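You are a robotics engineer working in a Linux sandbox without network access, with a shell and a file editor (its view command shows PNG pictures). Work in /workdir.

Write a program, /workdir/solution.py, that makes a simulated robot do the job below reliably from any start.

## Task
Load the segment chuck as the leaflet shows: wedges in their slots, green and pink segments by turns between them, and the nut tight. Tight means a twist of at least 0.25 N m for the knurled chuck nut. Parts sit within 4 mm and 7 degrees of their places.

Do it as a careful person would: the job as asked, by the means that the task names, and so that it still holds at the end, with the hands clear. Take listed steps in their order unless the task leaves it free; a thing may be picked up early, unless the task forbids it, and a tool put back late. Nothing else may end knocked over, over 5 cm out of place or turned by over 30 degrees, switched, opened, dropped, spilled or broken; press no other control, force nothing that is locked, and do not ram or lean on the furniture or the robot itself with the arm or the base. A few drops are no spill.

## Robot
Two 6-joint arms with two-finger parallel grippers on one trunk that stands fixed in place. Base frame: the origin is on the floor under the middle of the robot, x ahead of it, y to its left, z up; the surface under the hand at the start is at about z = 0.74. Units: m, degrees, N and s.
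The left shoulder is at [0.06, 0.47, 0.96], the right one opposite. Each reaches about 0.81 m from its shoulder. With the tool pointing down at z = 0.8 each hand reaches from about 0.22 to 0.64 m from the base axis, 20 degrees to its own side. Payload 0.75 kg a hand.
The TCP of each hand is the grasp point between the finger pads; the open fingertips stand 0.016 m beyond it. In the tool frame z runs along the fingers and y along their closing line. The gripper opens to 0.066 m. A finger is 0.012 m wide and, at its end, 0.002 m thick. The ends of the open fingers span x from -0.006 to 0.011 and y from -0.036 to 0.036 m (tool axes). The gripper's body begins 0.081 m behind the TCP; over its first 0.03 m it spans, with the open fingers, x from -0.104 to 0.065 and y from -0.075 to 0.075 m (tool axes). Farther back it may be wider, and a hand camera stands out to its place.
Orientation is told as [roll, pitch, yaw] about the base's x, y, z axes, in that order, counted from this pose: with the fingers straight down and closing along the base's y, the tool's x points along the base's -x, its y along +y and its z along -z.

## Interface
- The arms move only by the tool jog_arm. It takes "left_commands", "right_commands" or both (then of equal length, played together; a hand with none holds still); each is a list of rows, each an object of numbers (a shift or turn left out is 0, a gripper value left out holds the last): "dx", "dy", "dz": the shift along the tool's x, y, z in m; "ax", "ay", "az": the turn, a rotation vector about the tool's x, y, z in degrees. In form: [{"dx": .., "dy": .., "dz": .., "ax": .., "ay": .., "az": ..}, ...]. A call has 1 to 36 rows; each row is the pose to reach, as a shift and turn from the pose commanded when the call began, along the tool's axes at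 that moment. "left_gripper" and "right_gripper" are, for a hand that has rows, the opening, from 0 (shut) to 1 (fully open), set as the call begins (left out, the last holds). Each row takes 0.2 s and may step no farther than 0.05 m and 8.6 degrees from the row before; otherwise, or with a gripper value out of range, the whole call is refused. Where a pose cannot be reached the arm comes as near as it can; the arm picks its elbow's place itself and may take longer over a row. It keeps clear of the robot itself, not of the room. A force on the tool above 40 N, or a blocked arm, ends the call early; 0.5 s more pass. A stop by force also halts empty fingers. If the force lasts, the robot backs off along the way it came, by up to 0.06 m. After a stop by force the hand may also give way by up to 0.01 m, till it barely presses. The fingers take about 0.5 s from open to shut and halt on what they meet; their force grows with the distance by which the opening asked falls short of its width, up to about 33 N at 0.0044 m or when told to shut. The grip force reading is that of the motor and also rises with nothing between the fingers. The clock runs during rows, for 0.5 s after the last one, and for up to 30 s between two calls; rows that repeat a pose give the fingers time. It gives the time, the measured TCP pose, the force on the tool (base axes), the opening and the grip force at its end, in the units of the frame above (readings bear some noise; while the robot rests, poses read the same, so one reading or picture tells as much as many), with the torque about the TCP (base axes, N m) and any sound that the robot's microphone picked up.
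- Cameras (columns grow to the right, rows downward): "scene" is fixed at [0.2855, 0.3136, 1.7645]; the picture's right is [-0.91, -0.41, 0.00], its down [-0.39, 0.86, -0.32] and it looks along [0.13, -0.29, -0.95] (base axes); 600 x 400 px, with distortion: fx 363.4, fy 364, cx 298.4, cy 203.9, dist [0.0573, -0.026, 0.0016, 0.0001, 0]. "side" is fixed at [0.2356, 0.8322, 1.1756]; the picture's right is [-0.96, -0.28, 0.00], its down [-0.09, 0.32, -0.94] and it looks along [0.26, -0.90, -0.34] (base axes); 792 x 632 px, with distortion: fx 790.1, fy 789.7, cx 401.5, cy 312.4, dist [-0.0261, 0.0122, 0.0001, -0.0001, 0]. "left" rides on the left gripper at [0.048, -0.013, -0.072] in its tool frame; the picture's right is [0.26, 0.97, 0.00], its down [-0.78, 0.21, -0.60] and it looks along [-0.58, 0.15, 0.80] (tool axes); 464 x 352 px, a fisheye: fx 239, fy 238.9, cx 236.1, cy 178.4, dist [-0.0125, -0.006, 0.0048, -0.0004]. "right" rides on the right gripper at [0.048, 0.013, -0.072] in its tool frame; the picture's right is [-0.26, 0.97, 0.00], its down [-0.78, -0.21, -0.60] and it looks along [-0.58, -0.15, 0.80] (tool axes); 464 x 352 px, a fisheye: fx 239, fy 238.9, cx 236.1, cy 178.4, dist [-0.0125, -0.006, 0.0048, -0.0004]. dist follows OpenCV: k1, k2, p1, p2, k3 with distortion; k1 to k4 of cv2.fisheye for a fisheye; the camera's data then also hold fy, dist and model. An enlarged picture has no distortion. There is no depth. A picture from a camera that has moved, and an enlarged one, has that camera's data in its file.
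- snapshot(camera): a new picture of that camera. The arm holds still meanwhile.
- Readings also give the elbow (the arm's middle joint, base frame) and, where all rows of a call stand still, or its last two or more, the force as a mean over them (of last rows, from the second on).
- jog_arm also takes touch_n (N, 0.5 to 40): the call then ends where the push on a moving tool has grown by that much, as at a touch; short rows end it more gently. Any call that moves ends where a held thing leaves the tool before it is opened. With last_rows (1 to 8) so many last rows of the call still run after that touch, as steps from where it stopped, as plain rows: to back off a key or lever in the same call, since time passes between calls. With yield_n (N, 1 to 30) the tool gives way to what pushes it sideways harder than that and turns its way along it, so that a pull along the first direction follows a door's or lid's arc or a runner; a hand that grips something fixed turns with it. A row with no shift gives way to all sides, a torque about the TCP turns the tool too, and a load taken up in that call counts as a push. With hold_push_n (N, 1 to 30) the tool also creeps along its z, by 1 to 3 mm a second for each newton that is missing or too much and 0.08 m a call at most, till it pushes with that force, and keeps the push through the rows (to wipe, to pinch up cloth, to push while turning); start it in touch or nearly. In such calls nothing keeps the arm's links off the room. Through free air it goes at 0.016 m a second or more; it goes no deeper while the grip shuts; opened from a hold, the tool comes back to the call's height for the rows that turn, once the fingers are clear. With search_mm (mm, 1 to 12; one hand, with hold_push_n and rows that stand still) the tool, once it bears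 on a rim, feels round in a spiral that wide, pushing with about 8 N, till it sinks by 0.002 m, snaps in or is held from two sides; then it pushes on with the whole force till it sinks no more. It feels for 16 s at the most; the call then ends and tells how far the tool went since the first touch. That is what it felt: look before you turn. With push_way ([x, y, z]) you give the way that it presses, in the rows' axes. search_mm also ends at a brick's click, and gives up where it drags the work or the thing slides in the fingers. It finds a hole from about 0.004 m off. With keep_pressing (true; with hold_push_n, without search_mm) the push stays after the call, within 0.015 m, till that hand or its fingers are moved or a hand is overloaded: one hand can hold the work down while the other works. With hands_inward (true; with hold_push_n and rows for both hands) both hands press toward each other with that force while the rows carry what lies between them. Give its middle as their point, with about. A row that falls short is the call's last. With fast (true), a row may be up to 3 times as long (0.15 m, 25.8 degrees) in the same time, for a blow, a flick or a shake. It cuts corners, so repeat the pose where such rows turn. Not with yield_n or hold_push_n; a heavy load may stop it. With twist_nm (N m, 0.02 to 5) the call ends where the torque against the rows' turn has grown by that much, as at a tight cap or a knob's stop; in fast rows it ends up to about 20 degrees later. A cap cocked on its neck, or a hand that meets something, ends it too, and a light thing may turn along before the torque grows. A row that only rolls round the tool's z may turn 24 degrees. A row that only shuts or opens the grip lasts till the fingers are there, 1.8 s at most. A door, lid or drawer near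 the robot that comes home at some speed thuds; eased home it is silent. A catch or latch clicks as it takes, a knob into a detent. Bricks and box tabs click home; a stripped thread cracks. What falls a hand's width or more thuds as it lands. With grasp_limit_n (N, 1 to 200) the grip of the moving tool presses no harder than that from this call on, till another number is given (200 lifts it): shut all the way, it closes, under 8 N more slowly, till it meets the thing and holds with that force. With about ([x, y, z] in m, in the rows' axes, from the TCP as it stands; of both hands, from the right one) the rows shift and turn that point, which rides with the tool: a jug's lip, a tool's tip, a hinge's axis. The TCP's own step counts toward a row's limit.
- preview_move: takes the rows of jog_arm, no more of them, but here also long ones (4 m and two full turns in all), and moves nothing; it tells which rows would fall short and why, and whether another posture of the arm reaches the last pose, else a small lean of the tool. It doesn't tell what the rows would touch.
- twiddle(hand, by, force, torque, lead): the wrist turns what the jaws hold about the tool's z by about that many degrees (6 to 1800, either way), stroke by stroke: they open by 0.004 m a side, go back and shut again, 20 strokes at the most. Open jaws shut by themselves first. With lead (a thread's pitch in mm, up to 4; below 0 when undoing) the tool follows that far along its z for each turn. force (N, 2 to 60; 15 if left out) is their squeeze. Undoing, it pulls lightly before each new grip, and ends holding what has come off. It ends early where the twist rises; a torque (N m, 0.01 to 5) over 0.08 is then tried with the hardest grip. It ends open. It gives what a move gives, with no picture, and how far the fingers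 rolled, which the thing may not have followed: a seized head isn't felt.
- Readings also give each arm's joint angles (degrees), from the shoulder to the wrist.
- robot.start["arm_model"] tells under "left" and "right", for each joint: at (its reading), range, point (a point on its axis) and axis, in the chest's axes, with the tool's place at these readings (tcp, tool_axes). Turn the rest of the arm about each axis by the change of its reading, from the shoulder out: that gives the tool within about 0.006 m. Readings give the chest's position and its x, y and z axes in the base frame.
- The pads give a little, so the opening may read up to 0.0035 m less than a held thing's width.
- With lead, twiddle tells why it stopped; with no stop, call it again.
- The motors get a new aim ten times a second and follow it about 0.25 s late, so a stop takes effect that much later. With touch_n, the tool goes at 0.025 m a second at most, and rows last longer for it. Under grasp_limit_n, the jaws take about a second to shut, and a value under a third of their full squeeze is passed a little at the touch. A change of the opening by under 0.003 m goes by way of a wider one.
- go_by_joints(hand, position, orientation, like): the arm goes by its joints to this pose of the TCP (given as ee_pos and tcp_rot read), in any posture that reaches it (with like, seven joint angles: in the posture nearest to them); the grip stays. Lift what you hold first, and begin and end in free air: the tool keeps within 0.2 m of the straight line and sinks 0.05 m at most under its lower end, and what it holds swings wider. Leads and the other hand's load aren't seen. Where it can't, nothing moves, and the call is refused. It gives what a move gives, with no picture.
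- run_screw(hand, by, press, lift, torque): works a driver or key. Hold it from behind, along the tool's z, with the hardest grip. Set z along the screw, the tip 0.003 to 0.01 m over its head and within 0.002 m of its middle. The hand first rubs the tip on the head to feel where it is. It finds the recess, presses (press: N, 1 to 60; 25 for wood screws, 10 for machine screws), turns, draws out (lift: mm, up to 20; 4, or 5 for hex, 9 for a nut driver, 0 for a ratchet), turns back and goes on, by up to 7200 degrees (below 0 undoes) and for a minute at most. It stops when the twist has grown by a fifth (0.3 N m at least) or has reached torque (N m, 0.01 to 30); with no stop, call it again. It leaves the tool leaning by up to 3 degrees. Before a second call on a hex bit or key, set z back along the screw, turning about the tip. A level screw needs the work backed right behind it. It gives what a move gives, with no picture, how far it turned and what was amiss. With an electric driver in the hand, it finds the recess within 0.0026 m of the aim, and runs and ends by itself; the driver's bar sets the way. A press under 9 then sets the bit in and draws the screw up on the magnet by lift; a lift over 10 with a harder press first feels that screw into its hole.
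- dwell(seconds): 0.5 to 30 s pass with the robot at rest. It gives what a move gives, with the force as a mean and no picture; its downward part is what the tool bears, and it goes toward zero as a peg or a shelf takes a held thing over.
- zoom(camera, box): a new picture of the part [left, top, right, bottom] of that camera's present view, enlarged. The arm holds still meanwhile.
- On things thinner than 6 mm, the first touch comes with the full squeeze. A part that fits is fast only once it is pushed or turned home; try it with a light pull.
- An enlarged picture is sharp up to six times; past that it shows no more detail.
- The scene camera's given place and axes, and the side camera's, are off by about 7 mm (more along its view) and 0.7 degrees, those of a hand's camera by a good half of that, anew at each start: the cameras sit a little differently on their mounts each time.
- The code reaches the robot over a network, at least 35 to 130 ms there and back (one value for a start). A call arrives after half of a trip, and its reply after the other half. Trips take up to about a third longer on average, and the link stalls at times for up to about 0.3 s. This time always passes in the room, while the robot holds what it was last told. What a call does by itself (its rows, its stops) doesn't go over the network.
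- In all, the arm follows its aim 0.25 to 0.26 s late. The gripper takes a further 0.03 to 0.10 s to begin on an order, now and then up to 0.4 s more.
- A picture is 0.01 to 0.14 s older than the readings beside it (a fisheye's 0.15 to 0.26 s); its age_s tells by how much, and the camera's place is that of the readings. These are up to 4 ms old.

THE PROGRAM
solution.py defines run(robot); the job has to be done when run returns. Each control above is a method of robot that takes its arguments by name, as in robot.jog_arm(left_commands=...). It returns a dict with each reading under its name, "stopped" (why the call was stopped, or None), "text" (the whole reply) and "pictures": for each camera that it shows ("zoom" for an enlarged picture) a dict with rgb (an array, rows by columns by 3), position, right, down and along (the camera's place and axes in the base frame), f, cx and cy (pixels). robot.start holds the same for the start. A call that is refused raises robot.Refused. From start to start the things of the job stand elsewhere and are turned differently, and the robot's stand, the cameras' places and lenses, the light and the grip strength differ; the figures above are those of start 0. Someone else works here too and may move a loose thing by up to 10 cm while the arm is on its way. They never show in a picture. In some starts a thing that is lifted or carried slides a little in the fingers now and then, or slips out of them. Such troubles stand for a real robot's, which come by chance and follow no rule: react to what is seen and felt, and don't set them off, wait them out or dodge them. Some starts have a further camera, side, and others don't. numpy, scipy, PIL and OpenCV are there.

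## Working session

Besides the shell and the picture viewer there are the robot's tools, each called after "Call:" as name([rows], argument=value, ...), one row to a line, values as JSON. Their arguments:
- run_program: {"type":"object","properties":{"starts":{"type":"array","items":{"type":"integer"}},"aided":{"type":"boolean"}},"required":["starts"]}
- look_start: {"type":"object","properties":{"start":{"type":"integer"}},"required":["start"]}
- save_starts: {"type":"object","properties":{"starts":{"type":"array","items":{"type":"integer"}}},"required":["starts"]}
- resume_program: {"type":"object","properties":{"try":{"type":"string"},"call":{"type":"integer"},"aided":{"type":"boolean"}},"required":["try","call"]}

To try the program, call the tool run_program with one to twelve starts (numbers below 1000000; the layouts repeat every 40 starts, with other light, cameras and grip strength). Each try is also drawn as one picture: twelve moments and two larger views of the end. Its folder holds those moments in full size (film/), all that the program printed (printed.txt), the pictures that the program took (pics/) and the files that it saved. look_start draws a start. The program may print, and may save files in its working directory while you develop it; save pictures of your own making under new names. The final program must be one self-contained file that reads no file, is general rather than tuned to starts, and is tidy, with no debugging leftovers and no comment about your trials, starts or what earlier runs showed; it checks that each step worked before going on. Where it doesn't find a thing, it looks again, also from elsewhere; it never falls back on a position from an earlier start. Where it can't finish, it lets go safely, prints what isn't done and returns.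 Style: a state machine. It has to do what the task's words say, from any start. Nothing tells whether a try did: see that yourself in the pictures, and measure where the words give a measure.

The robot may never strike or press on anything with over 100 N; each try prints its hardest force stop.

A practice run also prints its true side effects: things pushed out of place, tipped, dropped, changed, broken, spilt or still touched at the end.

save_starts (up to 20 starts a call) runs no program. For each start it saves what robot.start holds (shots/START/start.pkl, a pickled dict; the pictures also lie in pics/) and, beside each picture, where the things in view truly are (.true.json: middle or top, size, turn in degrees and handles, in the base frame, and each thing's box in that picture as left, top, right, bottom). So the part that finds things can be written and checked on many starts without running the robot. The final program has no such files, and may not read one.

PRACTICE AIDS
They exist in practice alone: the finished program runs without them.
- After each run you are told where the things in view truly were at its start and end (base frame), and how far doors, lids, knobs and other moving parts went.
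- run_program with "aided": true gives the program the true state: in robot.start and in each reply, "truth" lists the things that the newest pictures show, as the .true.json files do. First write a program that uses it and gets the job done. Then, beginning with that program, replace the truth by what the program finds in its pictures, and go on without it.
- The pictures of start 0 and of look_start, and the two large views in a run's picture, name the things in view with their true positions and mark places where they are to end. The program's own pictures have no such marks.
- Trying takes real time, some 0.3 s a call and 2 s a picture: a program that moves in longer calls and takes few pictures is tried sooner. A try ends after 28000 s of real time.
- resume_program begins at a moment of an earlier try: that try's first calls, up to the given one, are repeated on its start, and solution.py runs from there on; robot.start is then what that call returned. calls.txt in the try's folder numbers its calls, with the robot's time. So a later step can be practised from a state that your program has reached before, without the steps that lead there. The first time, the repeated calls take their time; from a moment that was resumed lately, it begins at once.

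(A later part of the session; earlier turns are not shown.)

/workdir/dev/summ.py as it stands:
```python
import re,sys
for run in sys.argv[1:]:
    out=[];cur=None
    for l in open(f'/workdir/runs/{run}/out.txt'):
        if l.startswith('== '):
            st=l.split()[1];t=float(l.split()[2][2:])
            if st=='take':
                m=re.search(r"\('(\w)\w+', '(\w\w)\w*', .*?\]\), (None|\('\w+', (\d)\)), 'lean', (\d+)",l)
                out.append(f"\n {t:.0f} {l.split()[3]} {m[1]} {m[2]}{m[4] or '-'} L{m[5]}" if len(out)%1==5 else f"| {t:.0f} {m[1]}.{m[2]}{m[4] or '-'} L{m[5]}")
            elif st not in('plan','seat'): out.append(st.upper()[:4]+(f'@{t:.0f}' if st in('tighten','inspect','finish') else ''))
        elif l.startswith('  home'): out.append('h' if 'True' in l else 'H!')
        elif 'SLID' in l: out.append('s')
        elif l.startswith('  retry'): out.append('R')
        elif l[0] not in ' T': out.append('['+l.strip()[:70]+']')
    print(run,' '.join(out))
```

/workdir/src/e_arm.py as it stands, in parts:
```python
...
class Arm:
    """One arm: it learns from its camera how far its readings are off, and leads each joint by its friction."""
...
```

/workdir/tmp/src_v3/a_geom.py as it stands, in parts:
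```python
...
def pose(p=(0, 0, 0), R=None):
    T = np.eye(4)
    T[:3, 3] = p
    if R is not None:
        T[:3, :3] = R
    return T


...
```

Call:
run_program(starts=[80,82,83,89,90,97,98,101,106,114,116,119], aided=true)

```text
start 80: the program ran to its end; ended at 954 s after 585 calls; force stops 0; side effects: none; picture: runs/016_start80/film.png
truly, at the start (base frame, m): chuck body middle [0.514, -0.072, 0.787], turned -78.0 degrees; brass wedge middle [0.609, -0.229, 0.755], turned -8.0 degrees; coarse grinding segment middle [0.564, 0.107, 0.782], turned 49.0 degrees; brass wedge middle [0.549, -0.29, 0.755], turned 63.0 degrees; fine grinding segment middle [0.42, 0.099, 0.782], turned -175.0 degrees; brass wedge middle [0.607, -0.375, 0.755], turned -11.0 degrees; coarse grinding segment middle [0.646, 0.234, 0.782], turned 171.0 degrees; brass wedge middle [0.462, -0.237, 0.755], turned -76.0 degrees; fine grinding segment middle [0.573, 0.205, 0.782], turned -137.0 degrees; brass wedge middle [0.45, -0.312, 0.755], turned -11.0 degrees; coarse grinding segment middle [0.623, 0.363, 0.782], turned 153.0 degrees; brass wedge middle [0.324, -0.273, 0.755], turned -10.0 degrees; fine grinding segment middle [0.435, 0.315, 0.782], turned -93.0 degrees; clamp plate middle [0.362, 0.225, 0.753], turned 177.0 degrees; thrust collar middle [0.34, -0.158, 0.744], turned 49.0 degrees; knurled chuck nut middle [0.436, -0.394, 0.749], turned 60.0 degrees
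truly, at the end (base frame, m): chuck body middle [0.357, -0.001, 0.787], turned -76.0 degrees; brass wedge middle [0.404, 0.043, 0.771], turned 44.0 degrees; coarse grinding segment middle [0.433, 0.018, 0.798], turned 14.0 degrees; brass wedge middle [0.419, -0.018, 0.771], turned -16.0 degrees; fine grinding segment middle [0.379, 0.073, 0.798], turned 74.0 degrees; brass wedge middle [0.342, 0.061, 0.771], turned 104.0 degrees; coarse grinding segment middle [0.337, -0.075, 0.798], turned -106.0 degrees; brass wedge middle [0.373, -0.063, 0.771], turned -75.0 degrees; fine grinding segment middle [0.283, -0.021, 0.798], turned -166.0 degrees; brass wedge middle [0.312, -0.045, 0.771], turned -135.0 degrees; coarse grinding segment middle [0.304, 0.054, 0.798], turned 134.0 degrees; brass wedge middle [0.296, 0.017, 0.771], turned 164.0 degrees; fine grinding segment middle [0.411, -0.056, 0.798], turned -46.0 degrees; clamp plate middle [0.358, -0.001, 0.799], turned -169.0 degrees; thrust collar middle [0.358, 0.0, 0.816], turned -3.0 degrees; knurled chuck nut middle [0.357, -0.001, 0.83], turned 93.0 degrees
left the tool; the commanded p; the right arm stopped in row 17 (right hand): the held thing left the tool; the commanded; twist 0.3478015052993608 nut 0.0006920659301717369; END pgpgpg [1.7 1. ] ok;

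start 82: the program ran to its end; ended at 828 s after 502 calls; force stops 0; side effects: none; picture: runs/016_start82/film.png
truly, at the start (base frame, m): chuck body middle [0.469, -0.046, 0.787], turned -116.0 degrees; brass wedge middle [0.61, -0.227, 0.755], turned 10.0 degrees; coarse grinding segment middle [0.543, 0.142, 0.782], turned -166.0 degrees; brass wedge middle [0.555, -0.308, 0.755], turned -110.0 degrees; fine grinding segment middle [0.452, 0.137, 0.782], turned -173.0 degrees; brass wedge middle [0.529, -0.431, 0.755], turned -98.0 degrees; coarse grinding segment middle [0.695, 0.181, 0.782], turned 148.0 degrees; brass wedge middle [0.49, -0.242, 0.755], turned 8.0 degrees; fine grinding segment middle [0.331, 0.144, 0.782], turned 173.0 degrees; brass wedge middle [0.337, -0.255, 0.755], turned -21.0 degrees; coarse grinding segment middle [0.54, 0.324, 0.782], turned -167.0 degrees; brass wedge middle [0.461, -0.431, 0.755], turned 2.0 degrees; fine grinding segment middle [0.478, 0.341, 0.782], turned -178.0 degrees; clamp plate middle [0.367, 0.297, 0.753], turned 107.0 degrees; thrust collar middle [0.649, -0.361, 0.744], turned 120.0 degrees; knurled chuck nut middle [0.339, -0.369, 0.749], turned -122.0 degrees
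truly, at the end (base frame, m): chuck body middle [0.353, -0.009, 0.787], turned -111.0 degrees; brass wedge middle [0.376, 0.05, 0.771], turned 69.0 degrees; coarse grinding segment middle [0.293, -0.059, 0.798], turned -142.0 degrees; brass wedge middle [0.33, -0.069, 0.771], turned -111.0 degrees; fine grinding segment middle [0.281, 0.017, 0.798], turned 158.0 degrees; brass wedge middle [0.313, 0.041, 0.771], turned 129.0 degrees; coarse grinding segment middle [0.426, -0.037, 0.798], turned -21.0 degrees; brass wedge middle [0.417, 0.001, 0.771], turned 9.0 degrees; fine grinding segment middle [0.364, -0.085, 0.798], turned -80.0 degrees; brass wedge middle [0.291, -0.02, 0.771], turned -171.0 degrees; coarse grinding segment middle [0.342, 0.066, 0.798], turned 100.0 degrees; brass wedge middle [0.393, -0.059, 0.771], turned -50.0 degrees; fine grinding segment middle [0.414, 0.039, 0.798], turned 39.0 degrees; clamp plate middle [0.352, -0.009, 0.799], turned 7.0 degrees; thrust collar middle [0.353, -0.009, 0.816], turned 156.0 degrees; knurled chuck nut middle [0.353, -0.009, 0.83], turned 45.0 degrees
the fingers did not close on the nut; twist 0.4245127986343154 nut 0.00015997122926142415; END pgpgpg [1.9 1. ] ok;

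start 83: the program ran to its end; ended at 627 s after 408 calls; force stops 0; side effects: sc segment2 on the floor; picture: runs/016_start83/film.png
truly, at the start (base frame, m): chuck body middle [0.51, -0.098, 0.787], turned -93.0 degrees; brass wedge middle [0.613, -0.287, 0.755], turned -16.0 degrees; coarse grinding segment middle [0.598, 0.083, 0.782], turned 127.0 degrees; brass wedge middle [0.595, -0.337, 0.755], turned -1.0 degrees; fine grinding segment middle [0.414, 0.068, 0.782], turned -167.0 degrees; brass wedge middle [0.582, -0.388, 0.755], turned 3.0 degrees; coarse grinding segment middle [0.707, 0.195, 0.782], turned -159.0 degrees; brass wedge middle [0.521, -0.266, 0.755], turned 5.0 degrees; fine grinding segment middle [0.61, 0.207, 0.782], turned 177.0 degrees; brass wedge middle [0.498, -0.362, 0.755], turned -30.0 degrees; coarse grinding segment middle [0.609, 0.303, 0.782], turned -173.0 degrees; brass wedge middle [0.508, -0.49, 0.755], turned 46.0 degrees; fine grinding segment middle [0.547, 0.198, 0.782], turned -41.0 degrees; clamp plate middle [0.396, 0.301, 0.753], turned 68.0 degrees; thrust collar middle [0.369, -0.202, 0.744], turned -127.0 degrees; knurled chuck nut middle [0.393, -0.354, 0.749], turned 78.0 degrees
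truly, at the end (base frame, m): chuck body middle [0.357, 0.003, 0.787], turned -92.0 degrees; brass wedge middle [0.413, 0.032, 0.771], turned 26.0 degrees; coarse grinding segment middle [0.4, 0.068, 0.798], turned 56.0 degrees; brass wedge middle [0.36, 0.067, 0.771], turned 88.0 degrees; fine grinding segment middle [0.33, 0.18, 0.782], turned -100.0 degrees; brass wedge middle [0.411, -0.031, 0.771], turned -31.0 degrees; coarse grinding segment middle [0.022, -0.442, 0.013], turned -176.0 degrees; brass wedge middle [0.301, -0.027, 0.771], turned -151.0 degrees; fine grinding segment middle [0.61, 0.207, 0.782], turned 177.0 degrees; brass wedge middle [0.354, -0.061, 0.771], turned -93.0 degrees; coarse grinding segment middle [0.28, 0.005, 0.798], turned 178.0 degrees; brass wedge middle [0.303, 0.037, 0.771], turned 148.0 degrees; fine grinding segment middle [0.547, 0.198, 0.782], turned -41.0 degrees; clamp plate middle [0.396, 0.301, 0.753], turned 68.0 degrees; thrust collar middle [0.369, -0.202, 0.744], turned -127.0 degrees; knurled chuck nut middle [0.393, -0.354, 0.749], turned 78.0 degrees
the green is not where it should be; tilted coarse grinding segment [0.022, -0.442, 0.013] 90; Traceback (most recent call last):; SystemExit; ;

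start 89: the program ran to its end; ended at 804 s after 452 calls; force stops 0; side effects: none; picture: runs/016_start89/film.png
truly, at the start (base frame, m): chuck body middle [0.489, -0.153, 0.787], turned 106.0 degrees; brass wedge middle [0.597, -0.328, 0.755], turned 20.0 degrees; coarse grinding segment middle [0.572, 0.021, 0.782], turned 165.0 degrees; brass wedge middle [0.574, -0.394, 0.755], turned 116.0 degrees; fine grinding segment middle [0.438, 0.03, 0.782], turned -174.0 degrees; brass wedge middle [0.616, -0.48, 0.755], turned -10.0 degrees; coarse grinding segment middle [0.615, 0.14, 0.782], turned -163.0 degrees; brass wedge middle [0.418, -0.328, 0.755], turned -37.0 degrees; fine grinding segment middle [0.511, 0.037, 0.782], turned 0.0 degrees; brass wedge middle [0.452, -0.407, 0.755], turned -1.0 degrees; coarse grinding segment middle [0.535, 0.137, 0.782], turned -147.0 degrees; brass wedge middle [0.534, -0.519, 0.755], turned -28.0 degrees; fine grinding segment middle [0.342, 0.231, 0.782], turned 172.0 degrees; clamp plate middle [0.329, 0.088, 0.753], turned 119.0 degrees; thrust collar middle [0.683, -0.373, 0.744], turned 137.0 degrees; knurled chuck nut middle [0.294, -0.412, 0.749], turned 37.0 degrees
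truly, at the end (base frame, m): chuck body middle [0.35, -0.093, 0.787], turned 106.0 degrees; brass wedge middle [0.333, -0.032, 0.771], turned 105.0 degrees; coarse grinding segment middle [0.333, -0.169, 0.798], turned -104.0 degrees; brass wedge middle [0.413, -0.11, 0.771], turned -14.0 degrees; fine grinding segment middle [0.406, -0.148, 0.798], turned -44.0 degrees; brass wedge middle [0.395, -0.047, 0.771], turned 46.0 degrees; coarse grinding segment middle [0.425, -0.073, 0.798], turned 16.0 degrees; brass wedge middle [0.306, -0.14, 0.771], turned -133.0 degrees; fine grinding segment middle [0.37, -0.019, 0.798], turned 76.0 degrees; brass wedge middle [0.288, -0.078, 0.771], turned 166.0 degrees; coarse grinding segment middle [0.294, -0.04, 0.798], turned 137.0 degrees; brass wedge middle [0.368, -0.155, 0.771], turned -74.0 degrees; fine grinding segment middle [0.277, -0.117, 0.798], turned -163.0 degrees; clamp plate middle [0.351, -0.094, 0.799], turned 91.0 degrees; thrust collar middle [0.35, -0.093, 0.816], turned -115.0 degrees; knurled chuck nut middle [0.35, -0.093, 0.83], turned 122.0 degrees
twist 0.42343164643856424 nut 0.0005454965047886895; END gpgpgp [3. 1.] ok;

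start 90: the program ran to its end; ended at 903 s after 520 calls; force stops 0; side effects: none; picture: runs/016_start90/film.png
truly, at the start (base frame, m): chuck body middle [0.516, -0.074, 0.787], turned 88.0 degrees; brass wedge middle [0.638, -0.224, 0.755], turned -29.0 degrees; coarse grinding segment middle [0.632, 0.09, 0.782], turned -174.0 degrees; brass wedge middle [0.623, -0.297, 0.755], turned 11.0 degrees; fine grinding segment middle [0.509, 0.129, 0.782], turned 27.0 degrees; brass wedge middle [0.723, -0.355, 0.755], turned -5.0 degrees; coarse grinding segment middle [0.641, 0.242, 0.782], turned -177.0 degrees; brass wedge middle [0.438, -0.237, 0.755], turned 5.0 degrees; fine grinding segment middle [0.415, 0.252, 0.782], turned -175.0 degrees; brass wedge middle [0.565, -0.235, 0.755], turned -22.0 degrees; coarse grinding segment middle [0.747, 0.209, 0.782], turned 165.0 degrees; brass wedge middle [0.623, -0.376, 0.755], turned -28.0 degrees; fine grinding segment middle [0.474, 0.366, 0.782], turned -154.0 degrees; clamp plate middle [0.368, 0.133, 0.753], turned 73.0 degrees; thrust collar middle [0.362, -0.063, 0.744], turned 143.0 degrees; knurled chuck nut middle [0.446, -0.319, 0.749], turned 83.0 degrees
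truly, at the end (base frame, m): chuck body middle [0.349, -0.048, 0.787], turned 86.0 degrees; brass wedge middle [0.407, -0.02, 0.771], turned 25.0 degrees; coarse grinding segment middle [0.394, 0.016, 0.798], turned 54.0 degrees; brass wedge middle [0.296, -0.012, 0.771], turned 146.0 degrees; fine grinding segment middle [0.427, -0.054, 0.798], turned -4.0 degrees; brass wedge middle [0.354, 0.016, 0.771], turned 86.0 degrees; coarse grinding segment middle [0.272, -0.043, 0.798], turned 175.0 degrees; brass wedge middle [0.345, -0.111, 0.771], turned -94.0 degrees; fine grinding segment middle [0.316, 0.021, 0.798], turned 116.0 degrees; brass wedge middle [0.292, -0.076, 0.771], turned -154.0 degrees; coarse grinding segment middle [0.383, -0.117, 0.798], turned -64.0 degrees; brass wedge middle [0.403, -0.084, 0.771], turned -34.0 degrees; fine grinding segment middle [0.307, -0.113, 0.798], turned -124.0 degrees; clamp plate middle [0.35, -0.048, 0.799], turned 102.0 degrees; thrust collar middle [0.35, -0.047, 0.816], turned 50.0 degrees; knurled chuck nut middle [0.349, -0.048, 0.83], turned -129.0 degrees
twist 0.38202750499185445 nut 0.0013924647824730685; END pgpgpg [1.7 2. ] ok;

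start 97: the program ran to its end; ended at 951 s after 609 calls; force stops 0; side effects: none; picture: runs/016_start97/film.png
truly, at the start (base frame, m): chuck body middle [0.367, -0.099, 0.787], turned -137.0 degrees; brass wedge middle [0.552, -0.196, 0.755], turned -14.0 degrees; coarse grinding segment middle [0.521, 0.1, 0.782], turned 150.0 degrees; brass wedge middle [0.537, -0.382, 0.755], turned -21.0 degrees; fine grinding segment middle [0.416, 0.095, 0.782], turned -146.0 degrees; brass wedge middle [0.537, -0.447, 0.755], turned 31.0 degrees; coarse grinding segment middle [0.605, 0.082, 0.782], turned 163.0 degrees; brass wedge middle [0.418, -0.288, 0.755], turned 38.0 degrees; fine grinding segment middle [0.463, 0.205, 0.782], turned -160.0 degrees; brass wedge middle [0.335, -0.363, 0.755], turned 4.0 degrees; coarse grinding segment middle [0.584, 0.29, 0.782], turned -174.0 degrees; brass wedge middle [0.46, -0.469, 0.755], turned 11.0 degrees; fine grinding segment middle [0.449, 0.314, 0.782], turned 151.0 degrees; clamp plate middle [0.289, 0.205, 0.753], turned -80.0 degrees; thrust collar middle [0.501, -0.542, 0.744], turned 171.0 degrees; knurled chuck nut middle [0.453, -0.389, 0.749], turned 84.0 degrees
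truly, at the end (base frame, m): chuck body middle [0.346, -0.031, 0.787], turned -137.0 degrees; brass wedge middle [0.332, 0.031, 0.771], turned 103.0 degrees; coarse grinding segment middle [0.271, -0.05, 0.798], turned -166.0 degrees; brass wedge middle [0.393, 0.013, 0.771], turned 43.0 degrees; fine grinding segment middle [0.293, 0.025, 0.798], turned 135.0 degrees; brass wedge middle [0.3, -0.075, 0.771], turned -136.0 degrees; coarse grinding segment middle [0.401, -0.086, 0.798], turned -46.0 degrees; brass wedge middle [0.408, -0.049, 0.771], turned -16.0 degrees; fine grinding segment middle [0.326, -0.105, 0.798], turned -107.0 degrees; brass wedge middle [0.285, -0.013, 0.771], turned 164.0 degrees; coarse grinding segment middle [0.369, 0.042, 0.798], turned 73.0 degrees; brass wedge middle [0.362, -0.094, 0.771], turned -75.0 degrees; fine grinding segment middle [0.422, -0.013, 0.798], turned 13.0 degrees; clamp plate middle [0.346, -0.032, 0.799], turned 15.0 degrees; thrust collar middle [0.346, -0.032, 0.816], turned 145.0 degrees; knurled chuck nut middle [0.346, -0.031, 0.83], turned -124.0 degrees
uck is not where it should be; the right arm stopped in row 5 (right hand): the held thing left the tool; the commanded p; twist 0.4352167580435662 nut 0.0001259720295200828; END pgpgpg [2.7 2. ] ok;

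start 98: the program ran to its end; ended at 952 s after 576 calls; force stops 0; side effects: none; picture: runs/016_start98/film.png
truly, at the start (base frame, m): chuck body middle [0.495, 0.025, 0.787], turned -84.0 degrees; brass wedge middle [0.631, -0.154, 0.755], turned -6.0 degrees; coarse grinding segment middle [0.618, 0.187, 0.782], turned 178.0 degrees; brass wedge middle [0.621, -0.258, 0.755], turned -61.0 degrees; fine grinding segment middle [0.568, 0.198, 0.782], turned -168.0 degrees; brass wedge middle [0.74, -0.299, 0.755], turned -36.0 degrees; coarse grinding segment middle [0.612, 0.309, 0.782], turned -165.0 degrees; brass wedge middle [0.472, -0.202, 0.755], turned -21.0 degrees; fine grinding segment middle [0.514, 0.302, 0.782], turned 179.0 degrees; brass wedge middle [0.397, -0.158, 0.755], turned -19.0 degrees; coarse grinding segment middle [0.64, 0.403, 0.782], turned -39.0 degrees; brass wedge middle [0.506, -0.371, 0.755], turned 131.0 degrees; fine grinding segment middle [0.544, 0.41, 0.782], turned 159.0 degrees; clamp plate middle [0.4, 0.308, 0.753], turned 139.0 degrees; thrust collar middle [0.365, -0.229, 0.744], turned 166.0 degrees; knurled chuck nut middle [0.495, -0.279, 0.749], turned 75.0 degrees
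truly, at the end (base frame, m): chuck body middle [0.363, -0.004, 0.787], turned -91.0 degrees; brass wedge middle [0.419, 0.027, 0.771], turned 29.0 degrees; coarse grinding segment middle [0.401, -0.071, 0.798], turned -61.0 degrees; brass wedge middle [0.418, -0.037, 0.771], turned -31.0 degrees; fine grinding segment middle [0.323, -0.071, 0.798], turned -121.0 degrees; brass wedge middle [0.364, 0.06, 0.771], turned 89.0 degrees; coarse grinding segment middle [0.403, 0.062, 0.798], turned 59.0 degrees; brass wedge middle [0.362, -0.068, 0.771], turned -89.0 degrees; fine grinding segment middle [0.325, 0.062, 0.798], turned 120.0 degrees; brass wedge middle [0.308, -0.035, 0.771], turned -151.0 degrees; coarse grinding segment middle [0.286, -0.004, 0.798], turned 179.0 degrees; brass wedge middle [0.308, 0.028, 0.771], turned 150.0 degrees; fine grinding segment middle [0.44, -0.006, 0.798], turned -1.0 degrees; clamp plate middle [0.363, -0.005, 0.799], turned -151.0 degrees; thrust collar middle [0.363, -0.004, 0.816], turned 68.0 degrees; knurled chuck nut middle [0.363, -0.004, 0.83], turned -8.0 degrees
twist 0.33442082232956793 nut 0.0015313972749645965; END gpgpgp [1.8 2. ] ok;

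start 101: the program ran to its end; ended at 944 s after 611 calls; force stops 0; side effects: sc plate is still touched; picture: runs/016_start101/film.png
truly, at the start (base frame, m): chuck body middle [0.444, -0.088, 0.787], turned 111.0 degrees; brass wedge middle [0.559, -0.294, 0.755], turned 58.0 degrees; coarse grinding segment middle [0.621, 0.052, 0.782], turned -168.0 degrees; brass wedge middle [0.636, -0.348, 0.755], turned -143.0 degrees; fine grinding segment middle [0.479, 0.101, 0.782], turned -176.0 degrees; brass wedge middle [0.59, -0.478, 0.755], turned -1.0 degrees; coarse grinding segment middle [0.592, 0.16, 0.782], turned -171.0 degrees; brass wedge middle [0.455, -0.284, 0.755], turned 10.0 degrees; fine grinding segment middle [0.535, 0.195, 0.782], turned 168.0 degrees; brass wedge middle [0.462, -0.366, 0.755], turned 7.0 degrees; coarse grinding segment middle [0.609, 0.245, 0.782], turned -91.0 degrees; brass wedge middle [0.492, -0.426, 0.755], turned -29.0 degrees; fine grinding segment middle [0.34, 0.296, 0.782], turned 154.0 degrees; clamp plate middle [0.365, 0.148, 0.753], turned 28.0 degrees; thrust collar middle [0.358, -0.523, 0.744], turned 54.0 degrees; knurled chuck nut middle [0.31, -0.359, 0.749], turned -164.0 degrees
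truly, at the end (base frame, m): chuck body middle [0.358, -0.026, 0.787], turned 112.0 degrees; brass wedge middle [0.397, 0.026, 0.771], turned 52.0 degrees; coarse grinding segment middle [0.42, -0.073, 0.798], turned -38.0 degrees; brass wedge middle [0.383, -0.085, 0.771], turned -68.0 degrees; fine grinding segment middle [0.297, 0.021, 0.798], turned 142.0 degrees; brass wedge middle [0.334, 0.034, 0.771], turned 112.0 degrees; coarse grinding segment middle [0.287, -0.056, 0.798], turned -158.0 degrees; brass wedge middle [0.422, -0.035, 0.771], turned -8.0 degrees; fine grinding segment middle [0.348, -0.103, 0.798], turned -97.0 degrees; brass wedge middle [0.295, -0.017, 0.771], turned 172.0 degrees; coarse grinding segment middle [0.368, 0.051, 0.798], turned 82.0 degrees; brass wedge middle [0.319, -0.077, 0.771], turned -127.0 degrees; fine grinding segment middle [0.43, 0.002, 0.798], turned 22.0 degrees; clamp plate middle [0.358, -0.019, 0.87], turned 51.0 degrees; thrust collar middle [0.358, -0.523, 0.744], turned 54.0 degrees; knurled chuck nut middle [0.31, -0.359, 0.749], turned -164.0 degrees
ot where it should be; the chuck is not where it should be; the chuck is not where it should be; the chuck is not where it should be; END pgpgpg [1.6 1. ] BAD plate:71mm/2 collar:502mm/0 nut:346mm/0;

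start 106: the program ran to its end; ended at 984 s after 635 calls; force stops 0; side effects: none; picture: runs/016_start106/film.png
truly, at the start (base frame, m): chuck body middle [0.552, -0.092, 0.787], turned -70.0 degrees; brass wedge middle [0.591, -0.295, 0.755], turned 124.0 degrees; coarse grinding segment middle [0.571, 0.102, 0.782], turned -155.0 degrees; brass wedge middle [0.613, -0.359, 0.755], turned 3.0 degrees; fine grinding segment middle [0.5, 0.088, 0.782], turned -159.0 degrees; brass wedge middle [0.601, -0.469, 0.755], turned 149.0 degrees; coarse grinding segment middle [0.608, 0.187, 0.782], turned 154.0 degrees; brass wedge middle [0.366, -0.152, 0.755], turned 34.0 degrees; fine grinding segment middle [0.633, 0.09, 0.782], turned 180.0 degrees; brass wedge middle [0.479, -0.364, 0.755], turned 106.0 degrees; coarse grinding segment middle [0.525, 0.221, 0.782], turned -108.0 degrees; brass wedge middle [0.485, -0.472, 0.755], turned 30.0 degrees; fine grinding segment middle [0.576, 0.344, 0.782], turned -180.0 degrees; clamp plate middle [0.371, 0.273, 0.753], turned 137.0 degrees; thrust collar middle [0.335, 0.062, 0.744], turned 10.0 degrees; knurled chuck nut middle [0.383, -0.402, 0.749], turned 113.0 degrees
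truly, at the end (base frame, m): chuck body middle [0.357, -0.002, 0.787], turned -73.0 degrees; brass wedge middle [0.294, 0.013, 0.771], turned 167.0 degrees; coarse grinding segment middle [0.34, -0.078, 0.798], turned -103.0 degrees; brass wedge middle [0.4, 0.046, 0.771], turned 47.0 degrees; fine grinding segment middle [0.283, -0.025, 0.798], turned -163.0 degrees; brass wedge middle [0.376, -0.062, 0.771], turned -73.0 degrees; coarse grinding segment middle [0.3, 0.05, 0.798], turned 138.0 degrees; brass wedge middle [0.313, -0.049, 0.771], turned -133.0 degrees; fine grinding segment middle [0.414, -0.053, 0.798], turned -42.0 degrees; brass wedge middle [0.338, 0.06, 0.771], turned 107.0 degrees; coarse grinding segment middle [0.43, 0.022, 0.798], turned 17.0 degrees; brass wedge middle [0.419, -0.016, 0.771], turned -12.0 degrees; fine grinding segment middle [0.374, 0.073, 0.798], turned 76.0 degrees; clamp plate middle [0.357, -0.002, 0.799], turned -28.0 degrees; thrust collar middle [0.357, -0.002, 0.816], turned 45.0 degrees; knurled chuck nut middle [0.357, -0.002, 0.83], turned -126.0 degrees
the pink is not where it should be; twist 0.4382917605639084 nut 0.0007644574829914208; END pgpgpg [1.9 1. ] ok;

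start 114: the program ran to its end; ended at 652 s after 426 calls; force stops 0; side effects: none; picture: runs/016_start114/film.png
truly, at the start (base frame, m): chuck body middle [0.524, -0.155, 0.787], turned -126.0 degrees; brass wedge middle [0.62, -0.348, 0.755], turned 16.0 degrees; coarse grinding segment middle [0.567, 0.046, 0.782], turned 175.0 degrees; brass wedge middle [0.669, -0.43, 0.755], turned 16.0 degrees; fine grinding segment middle [0.501, 0.033, 0.782], turned 179.0 degrees; brass wedge middle [0.624, -0.498, 0.755], turned -6.0 degrees; coarse grinding segment middle [0.638, 0.114, 0.782], turned 135.0 degrees; brass wedge middle [0.54, -0.327, 0.755], turned 3.0 degrees; fine grinding segment middle [0.429, 0.039, 0.782], turned -37.0 degrees; brass wedge middle [0.388, -0.35, 0.755], turned -5.0 degrees; coarse grinding segment middle [0.735, 0.203, 0.782], turned 110.0 degrees; brass wedge middle [0.444, -0.524, 0.755], turned 129.0 degrees; fine grinding segment middle [0.549, 0.277, 0.782], turned 175.0 degrees; clamp plate middle [0.397, 0.175, 0.753], turned -11.0 degrees; thrust collar middle [0.373, -0.475, 0.744], turned -122.0 degrees; knurled chuck nut middle [0.519, -0.42, 0.749], turned 61.0 degrees
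truly, at the end (base frame, m): chuck body middle [0.349, -0.035, 0.787], turned -128.0 degrees; brass wedge middle [0.413, -0.043, 0.771], turned -7.0 degrees; coarse grinding segment middle [0.278, -0.065, 0.798], turned -158.0 degrees; brass wedge middle [0.389, 0.015, 0.771], turned 52.0 degrees; fine grinding segment middle [0.501, 0.033, 0.782], turned 179.0 degrees; brass wedge middle [0.325, 0.025, 0.771], turned 112.0 degrees; coarse grinding segment middle [0.361, 0.041, 0.798], turned 82.0 degrees; brass wedge middle [0.286, -0.025, 0.771], turned 172.0 degrees; fine grinding segment middle [0.328, 0.346, 0.753], turned -178.0 degrees; brass wedge middle [0.373, -0.094, 0.771], turned -68.0 degrees; coarse grinding segment middle [0.411, -0.081, 0.798], turned -37.0 degrees; brass wedge middle [0.31, -0.085, 0.771], turned -127.0 degrees; fine grinding segment middle [0.289, 0.013, 0.798], turned 142.0 degrees; clamp plate middle [0.397, 0.175, 0.753], turned -11.0 degrees; thrust collar middle [0.373, -0.475, 0.744], turned -122.0 degrees; knurled chuck nut middle [0.519, -0.42, 0.749], turned 61.0 degrees
e; the left arm stopped in row 15 (left hand): the held thing left the tool; the commanded po; tilted fine grinding segment [0.328, 0.346, 0.753] 90; Traceback (most recent call last):; SystemExit; ;

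start 116: the program ran to its end; ended at 996 s after 590 calls; force stops 0; side effects: none; picture: runs/016_start116/film.png
truly, at the start (base frame, m): chuck body middle [0.557, 0.041, 0.787], turned -180.0 degrees; brass wedge middle [0.621, -0.124, 0.755], turned -22.0 degrees; coarse grinding segment middle [0.61, 0.199, 0.782], turned 146.0 degrees; brass wedge middle [0.601, -0.228, 0.755], turned 22.0 degrees; fine grinding segment middle [0.524, 0.193, 0.782], turned -171.0 degrees; brass wedge middle [0.595, -0.342, 0.755], turned -12.0 degrees; coarse grinding segment middle [0.586, 0.313, 0.782], turned 178.0 degrees; brass wedge middle [0.492, -0.131, 0.755], turned -145.0 degrees; fine grinding segment middle [0.511, 0.294, 0.782], turned 84.0 degrees; brass wedge middle [0.404, -0.121, 0.755], turned -10.0 degrees; coarse grinding segment middle [0.614, 0.404, 0.782], turned -156.0 degrees; brass wedge middle [0.508, -0.323, 0.755], turned 24.0 degrees; fine grinding segment middle [0.495, 0.384, 0.782], turned 2.0 degrees; clamp plate middle [0.389, 0.433, 0.753], turned -164.0 degrees; thrust collar middle [0.388, 0.138, 0.744], turned -70.0 degrees; knurled chuck nut middle [0.403, -0.202, 0.749], turned 76.0 degrees
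truly, at the end (base frame, m): chuck body middle [0.354, 0.023, 0.787], turned -171.0 degrees; brass wedge middle [0.417, 0.033, 0.771], turned 9.0 degrees; coarse grinding segment middle [0.343, 0.099, 0.798], turned 99.0 degrees; brass wedge middle [0.377, 0.083, 0.771], turned 69.0 degrees; fine grinding segment middle [0.366, -0.052, 0.798], turned -81.0 degrees; brass wedge middle [0.313, 0.073, 0.771], turned 129.0 degrees; coarse grinding segment middle [0.425, -0.004, 0.798], turned -21.0 degrees; brass wedge middle [0.33, -0.036, 0.771], turned -111.0 degrees; fine grinding segment middle [0.414, 0.072, 0.798], turned 39.0 degrees; brass wedge middle [0.291, 0.013, 0.771], turned -171.0 degrees; coarse grinding segment middle [0.294, -0.026, 0.798], turned -142.0 degrees; brass wedge middle [0.394, -0.027, 0.771], turned -51.0 degrees; fine grinding segment middle [0.282, 0.05, 0.798], turned 159.0 degrees; clamp plate middle [0.353, 0.022, 0.799], turned 50.0 degrees; thrust collar middle [0.354, 0.022, 0.816], turned 66.0 degrees; knurled chuck nut middle [0.354, 0.023, 0.83], turned -85.0 degrees
e nut did not take the thread; the right arm stopped in row 5 (right hand): the held thing left the tool; the commanded p; twist 0.425563023762189 nut 6.4529670389945615e-06; END gpgpgp [1.6 1. ] ok;

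start 119: the program ran to its end; ended at 817 s after 476 calls; force stops 0; side effects: none; picture: runs/016_start119/film.png
truly, at the start (base frame, m): chuck body middle [0.583, -0.011, 0.787], turned -3.0 degrees; brass wedge middle [0.669, -0.191, 0.755], turned -37.0 degrees; coarse grinding segment middle [0.577, 0.179, 0.782], turned -163.0 degrees; brass wedge middle [0.609, -0.275, 0.755], turned -1.0 degrees; fine grinding segment middle [0.46, 0.163, 0.782], turned -30.0 degrees; brass wedge middle [0.577, -0.351, 0.755], turned 40.0 degrees; coarse grinding segment middle [0.576, 0.306, 0.782], turned 165.0 degrees; brass wedge middle [0.539, -0.155, 0.755], turned -6.0 degrees; fine grinding segment middle [0.452, 0.292, 0.782], turned -164.0 degrees; brass wedge middle [0.419, -0.215, 0.755], turned -62.0 degrees; coarse grinding segment middle [0.665, 0.38, 0.782], turned -165.0 degrees; brass wedge middle [0.524, -0.267, 0.755], turned 6.0 degrees; fine grinding segment middle [0.626, 0.266, 0.782], turned 179.0 degrees; clamp plate middle [0.387, 0.017, 0.753], turned -93.0 degrees; thrust collar middle [0.416, -0.463, 0.744], turned -140.0 degrees; knurled chuck nut middle [0.403, -0.321, 0.749], turned 38.0 degrees
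truly, at the end (base frame, m): chuck body middle [0.362, 0.009, 0.787], turned 3.0 degrees; brass wedge middle [0.391, 0.066, 0.771], turned 63.0 degrees; coarse grinding segment middle [0.293, 0.042, 0.798], turned 153.0 degrees; brass wedge middle [0.426, 0.012, 0.771], turned 3.0 degrees; fine grinding segment middle [0.431, -0.026, 0.798], turned -27.0 degrees; brass wedge middle [0.334, -0.049, 0.771], turned -116.0 degrees; coarse grinding segment middle [0.427, 0.05, 0.798], turned 33.0 degrees; brass wedge middle [0.327, 0.062, 0.771], turned 124.0 degrees; fine grinding segment middle [0.357, 0.085, 0.798], turned 93.0 degrees; brass wedge middle [0.397, -0.045, 0.771], turned -57.0 degrees; coarse grinding segment middle [0.366, -0.069, 0.798], turned -87.0 degrees; brass wedge middle [0.298, 0.004, 0.771], turned -176.0 degrees; fine grinding segment middle [0.298, -0.035, 0.798], turned -147.0 degrees; clamp plate middle [0.362, 0.009, 0.799], turned 77.0 degrees; thrust collar middle [0.362, 0.009, 0.816], turned 0.0 degrees; knurled chuck nut middle [0.362, 0.009, 0.83], turned 172.0 degrees
twist 0.4498846595819681 nut 0.0010217112585692578; END gpgpgp [2.2 1. ] ok;
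```

```bash
cd /workdir; sed -i "s/elif st not in('plan','seat')/elif st not in('plan','seat','turn_nut')/; s/l.strip()\[:70\]/re.sub(r'the (left|right) arm stopped in row \\\\d+ .*?: ','',l.strip())[:46]/" dev/summ.py; python3 dev/summ.py $(ls runs | grep ^016) | sed -E 's/ \| [0-9]+ [lr]\.[a-z]+[0-9] L(0|8|16|24) h//g'
```

```text
016_start101 SURV CALI | 31 l.ch- L24 DRAG SURV | 109 r.we1 L0 s s h | 155 r.we3 L8 s s s s H! s s s s h | 211 r.we4 L8 s h | 358 l.gr1 L16 s h | 392 l.gr- L48 SET_ | 417 r.gr3 L8 s s h | 464 l.pi0 L8 s h | 541 l.pi2 L40 h | 577 l.pl0 L16 [the chuck is not where it should be] RECO SET_ | 620 l.pl0 L16 [the chuck is not where it should be] RECO SET_ | 662 l.pl0 L16 [the chuck is not where it should be] RECO SET_ | 707 l.pl0 L16 [the chuck is not where it should be] RECO SET_ | 747 l.pl0 L16 [the held thing left the tool; the commanded po] RECO SURV | 780 l.pl0 L16 [the chuck is not where it should be] RECO SET_ | 820 l.pl0 L16 [the chuck is not where it should be] RECO SET_ | 856 l.pl0 L16 [the chuck is not where it should be] RECO SET_ | 891 l.pl0 L16 [the chuck is not where it should be] RECO SET_ | 925 l.pl0 L16 [the chuck is not where it should be] [END pgpgpg [1.6 1. ] BAD plate:71mm/2 collar:5]
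016_start106 SURV CALI | 31 r.we- L0 SET_ | 55 l.co- L0 SET_ | 90 r.ch- L0 DRAG SURV | 123 r.ch- L0 DRAG SURV | 154 l.ch- L24 DRAG SURV | 301 r.we1 L8 s h | 349 r.we3 L16 H! H! s h | 666 l.pi- L37 SET_ s [the pink is not where it should be] RECO SURV | 831 r.nu0 L0 STAR TIGH@961 FINI@971 [twist 0.4382917605639084 nut 0.000764457482991] [END pgpgpg [1.9 1. ] ok]
016_start114 SURV CALI | 32 l.pi- L8 SET_ | 62 r.ch- L0 DRAG SURV | 95 r.ch- L8 DRAG SURV | 124 l.ch- L32 DRAG SURV | 163 r.we1 L0 s s h | 261 r.we2 L16 s h | 296 r.we3 L16 [the wedge is not where it should be] RECO SURV | 350 r.we3 L16 s h | 384 l.gr3 L32 h | 433 l.gr- L48 SET_ | 508 l.gr- L48 SET_ | 624 l.pi2 L16 [the held thing left the tool; the commanded po] RECO SURV [tilted fine grinding segment [0.328, 0.346, 0.] [SystemExit] []
016_start116 SURV CALI | 32 l.ch- L0 DRAG SURV | 76 l.co- L0 SET_ | 116 l.ch- L0 DRAG SURV | 233 r.we2 L0 s h | 346 r.we3 L40 SET_ | 459 l.gr2 L16 s s s s s s h | 678 l.pl0 L8 [the chuck is not where it should be] RECO SET_ | 800 r.nu0 L0 STAR [the nut did not take the thread] RECO [the held thing left the tool; the commanded po] RECO SURV REAC TIGH@971 FINI@987 [twist 0.425563023762189 nut 6.4529670389945615] [END gpgpgp [1.6 1. ] ok]
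016_start119 SURV CALI | 32 l.pl- L8 SET_ | 68 l.ch- L32 DRAG SURV | 290 r.we- L40 SET_ | 429 l.gr4 L40 h | 538 l.pi5 L32 h | 654 r.nu0 L0 s STAR TIGH@784 FINI@804 [twist 0.4498846595819681 nut 0.001021711258569] [END gpgpgp [2.2 1. ] ok]
016_start80 SURV CALI | 32 l.pi- L0 SET_ | 63 l.ch- L32 DRAG SURV | 110 r.we5 L0 [the held thing left the tool; the commanded po] RECO SURV | 140 r.we0 L0 s s h | 173 r.we5 L0 [the held thing left the tool; the commanded po] RECO SURV | 209 r.we5 L0 s h | 331 r.we3 L16 s h | 377 r.we2 L32 h | 504 l.gr- L16 SET_ | 573 l.pi2 L8 s h | 780 r.nu0 L0 STAR TIGH@919 FINI@941 [twist 0.3478015052993608 nut 0.000692065930171] [END pgpgpg [1.7 1. ] ok]
016_start82 SURV CALI | 32 l.ch- L16 DRAG SURV | 363 l.gr- L40 SET_ | 392 l.gr1 L32 s h | 637 r.nu0 L0 [the fingers did not close on the nut] RECO SURV | 659 r.nu0 L0 STAR TIGH@792 FINI@815 [twist 0.4245127986343154 nut 0.000159971229261] [END pgpgpg [1.9 1. ] ok]
016_start83 SURV CALI | 32 l.pi- L8 SET_ | 70 r.ch- L0 DRAG SURV | 104 r.ch- L0 DRAG SURV | 136 l.ch- L32 DRAG SURV | 175 r.we0 L0 s h | 291 r.we1 L8 s s h | 368 r.we2 L24 SET_ s | 501 l.gr4 L8 s s h | 581 l.gr- L40 SET_ s s [the green is not where it should be] RECO SURV [tilted coarse grinding segment [0.022, -0.442,] [SystemExit] []
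016_start89 SURV CALI | 32 r.ch- L8 DRAG SURV | 67 r.we3 L0 s h | 100 r.we1 L0 s h | 211 r.we0 L8 s h | 247 r.we5 L8 s h | 323 r.gr2 L48 h | 365 l.gr- L32 SET_ | 394 l.gr4 L32 h | 642 r.nu0 L0 STAR TIGH@777 FINI@791 [twist 0.42343164643856424 nut 0.00054549650478] [END gpgpgp [3. 1.] ok]
016_start90 SURV CALI | 32 r.co- L0 SET_ | 63 r.ch- L0 DRAG SURV | 280 r.we0 L32 h | 318 l.gr1 L32 h | 383 l.gr5 L40 h | 430 l.gr- L48 SET_ | 571 l.pi2 L24 s h | 619 l.pi4 L32 h | 726 r.nu0 L0 STAR TIGH@861 FINI@891 [twist 0.38202750499185445 nut 0.00139246478247] [END pgpgpg [1.7 2. ] ok]
016_start97 SURV CALI | 32 l.ch- L8 DRAG SURV | 67 r.we1 L0 s h | 153 r.we0 L0 s h | 195 r.we2 L8 s h | 225 r.we3 L16 [the held thing left the tool; the commanded po] RECO SURV | 396 l.gr- L40 SET_ | 427 r.gr1 L8 s s s s s h | 586 l.pi0 L24 H! s s s h | 668 l.pl0 L16 [the chuck is not where it should be] RECO SET_ | 734 r.co0 L0 s s h [the held thing left the tool; the commanded po] RECO SURV | 797 r.nu0 L0 STAR TIGH@922 FINI@939 [twist 0.4352167580435662 nut 0.000125972029520] [END pgpgpg [2.7 2. ] ok]
016_start98 SURV CALI | 32 r.ch- L24 DRAG SURV | 69 r.we5 L0 s h | 140 r.we4 L0 s h | 173 r.we2 L32 h | 238 r.we- L37 SET_ s | 274 r.we3 L16 s s H! s H! s s s h | 440 l.gr- L32 SET_ | 717 r.co0 L8 s s s h | 769 r.nu0 L0 STAR TIGH@913 FINI@939 [twist 0.33442082232956793 nut 0.00153139727496] [END gpgpgp [1.8 2. ] ok]
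```

```bash
cd /workdir
cat > dev/seg.sh <<'E'
#!/bin/bash
# seg.sh RUN PATTERN before after
grep -m1 -B$3 -A$4 -E "$2" /workdir/runs/$1/out.txt | sed -E 's/ dq \[[^]]*\]//; s/ eq \[[^]]*\]//; s/np.float64//g; s/ +/ /g; s/\[ /[/g; s/; the commanded pose.*//' | cut -c1-${5:-150}
E
chmod +x dev/seg.sh; dev/seg.sh 016_start83 'green is not where' 24 1 190
```

```text
 look 89 c373 l cam [0.2 0.2 1.1 0.1 0. -0. ] ch0.88/325 we0.86/34 we0.89/95 we0.85/98 we0.89/48 we0.85/53 gr0.84/73 gr0.92/54 pi0.89/178 pl0.84/174 0.4s
 seated ('pocket', 2) [0.1 -0.7 0. 0.6 0.1 -1.9]
 truth in chuck we(r63 a119 z16 t0) gr(r78 a149 z16 t0) we(r64 a179 z16 t0) we(r64 a60 z16 t0) we(r64 a-60 z16 t0) we(r64 a-1 z16 t0) gr(r77 a-89 z16 t0) we(r64 a-120 z16 t0)
== plan t=581.1 c373 
== take t=581.1 c373 ('left', 'green', array([0.71, 0.2 ]), None, 'lean', 40, 'w', (0.038), 'cost', (30.1))
 mv c374 24r to [699.3 197.8 132.5] err [-2.3 -2.3 -2.5] F [-7.3, 2.1, -0.9] g 56.1
 look 90 c375 l cam [0.1 -0.3 0.8 0.6 0.1 0.1] gr0.87/121 0.1s
 mv c376 4r to [701.8 198.9 115.4] err [0.1 -0.7 0.9] F [1.1, -0.3, 1.4] g 56.1
 look 91 c377 l cam [-0.2 0.7 0. 0.2 0. 0. ] gr0.86/132 0.1s
 mv c378 7r to [702.1 198.9 77.7] err [0.6 -0.8 -0.2] F [0.9, -0.1, 1.6] g 56.1
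 mv c380 6r to [699.9 200.7 90. ] err [-2.2 2. -9.1] F [4.5, -0.4, -5.6] g 25.6 foot 12.9
== set_down t=594.5 c380 
 mv c381 27r to [303.4 -142.8 189.7] err [2.5 2.1 2. ] F [-4.4, 7.6, -3.2] g 25.6 foot 112.6
 look 92 c382 l load 0.48 [0.2 -4.6 1.9 -0.1 -1.9 4. ] SLID cam [0.1 1.2 0.2 0.3 0. 0.1] co0.93/130 nu0.90/117 0.4s
 mv c383 11r to [297.2 -148.9 88.1] err [0.6 -2. 1.2] F [-0.2, 1.1, -0.7] g 25.6 foot 13.1
 look 93 c384 l load 0.47 [3.1 -6.3 -6.6 -5.2 -3.1 1.4] SLID cam [0.6 -0.5 0.1 -0.4 0.1 0.1] co0.84/130 nu0.88/28 0.4s
 mv c385 5r to [297.3 -144.9 91.5] err [1.2 0.2 -0.1] F [4.1, -7.3, -5.4] g 25.6 foot 9.9
 mv c386 5r to [296.4 -146.1 80.9] err [0.2 -0.8 3.3] F [-0.1, 0.4, -1.4] g 25.6 foot -0.6
 mv c387 3r to [296.5 -146.3 79.6] err [0.2 -1. 3.6] F [-1.1, 1.9, 0.9] g 25.6 foot -2.0
 mv c388 2r to [296.2 -146.7 79.4] err [-0. -1.5 2.7] F [-1.3, 3.0, 2.4] g 25.6 foot -2.2
 mv c389 3r to [296.3 -147.8 78.9] err [0.1 -1.1 5.5] F [-2.3, 2.4, 4.4] g 25.5 foot -2.7
 !! call 391 None ['heard: thud, thud']
 mv c391 7r to [295. -146.3 113.3] err [-0.3 0.9 -0.6] F [0.5, 0.5, -2.7] g 41.7
 look 94 c392 l cam [-0.4 -0.6 -0.3 0.3 -0. -0.1] co0.87/130 nu0.87/131 gr0.09/115 0.2s
the green is not where it should be
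== recover t=614.5 c392 
```

```bash
cd /workdir && for r in 80 97 101 114 116; do echo "## $r"; grep -B4 '!! call.*held thing' runs/016_start$r/out.txt | sed -E 's/ dq \[[^]]*\]//; s/ eq \[[^]]*\]//; s/ +/ /g; s/\[ /[/g; s/; the commanded pose.*\[/ [/; s/ cam .*//' | cut -c1-130; done
```

```text
## 80
 mv c77 6r to [465. -236.7 37.3] err [2.4 0.3 2.2] F [0.3, 0.1, 1.0] g 39.7
 mv c78 3r to [463.6 -237.2 35.4] err [1. -0.1 1.5] F [1.0, -0.4, 0.7] g 39.7
 mv c80 6r to [463.4 -237.6 54. ] err [-0. -0.4 -2.9] F [-1.2, 0.0, -2.1] g 0.0 foot 19.1
== seat t=126.5 c80 
 !! call 81 stopped in row 1 (right hand): the held thing left the tool []
--
 mv c126 3r to [449.3 -311.7 56.7] err [-0.7 0.4 -1.3] F [0.8, 0.5, 0.5] g 40.2
 mv c127 6r to [449.5 -312.2 35.6] err [-0.6 -0.1 0.5] F [0.1, -0.8, 1.2] g 40.2
 mv c129 6r to [448.1 -312.7 53.9] err [-1.3 -0.4 -3.5] F [1.3, 0.5, -5.3] g 22.2 foot 18.6
== seat t=192.9 c129 
 !! call 130 stopped in row 17 (right hand): the held thing left the tool []
## 97
 mv c162 6r to [540.4 -382.5 36.7] err [1.4 0.6 1.3] F [-0.2, 0.6, 1.6] g 39.9
 mv c163 2r to [538.9 -381.9 35.4] err [-0.1 1.2 0. ] F [4.4, 0.8, -2.2] g 39.9
 mv c165 6r to [536.8 -383.6 53.7] err [-2.4 -0.7 -3.8] F [0.7, 0.4, -5.8] g 22.0 foot 18.3
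== seat t=238.2 c165 
 !! call 166 stopped in row 19 (right hand): the held thing left the tool []
--
 mv c516 2r to [344.5 -31.2 111.6] err [0.6 -0.2 0.3] F [3.2, 5.2, -0.8] g 28.1 foot 95.0
 mv c517 4r to [343.5 -32. 104.2] err [-0.4 -1. 0.2] F [-1.3, -3.0, -0.1] g 28.1 foot 87.7
 mv c518 5r to [343.8 -31.3 90.3] err [0.3 0.7 5.4] F [-1.1, -2.5, 10.6] g 28.1 foot 73.7
 home True [-0. 0.3 1.4 0.2 -0. 0.1]
 !! call 520 stopped in row 5 (right hand): the held thing left the tool []
## 101
 mv c491 2r to [393.4 237.3 28.2] err [1. -1.2 0.4] F [2.1, -1.0, 0.3] g 56.0
 mv c492 2r to [392. 237.7 27.7] err [-0.5 -0.9 -0.1] F [3.2, -1.9, -0.5] g 56.0
 mv c494 6r to [392.6 239.3 49.3] err [0.8 1.3 -0.7] F [1.6, -0.4, -2.9] g 38.9 foot 21.9
== seat t=765.7 c494 
 !! call 495 stopped in row 3 (left hand): the held thing left the tool []
## 114
 mv c407 7r to [390.9 358.4 80.4] err [-0.4 -2. 1.1] F [0.5, 0.2, 0.8] g 43.7
 mv c408 2r to [391.6 360.1 79. ] err [0.2 -0.2 -0.3] F [-0.2, -0.8, 1.0] g 43.7
 mv c410 6r to [388.7 361.5 99.3] err [-2.6 0.9 -1.5] F [-0.2, 0.4, -5.0] g 25.7 foot 20.5
== seat t=638.0 c410 
 !! call 411 stopped in row 15 (left hand): the held thing left the tool ['heard: thud']
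## 116
 mv c511 4r to [353.5 22.7 116.7] err [-0.8 -1.5 -3. ] F [-4.0, -6.3, -14.9] g 41.5 foot 95.9
 mv c512 5r to [353.4 22.5 117. ] err [-0.1 -0.2 -11.7] F [1.4, 3.3, -15.9] g 41.5 foot 96.2
the nut did not take the thread
== recover t=852.8 c512 
 !! call 515 stopped in row 5 (right hand): the held thing left the tool []
```

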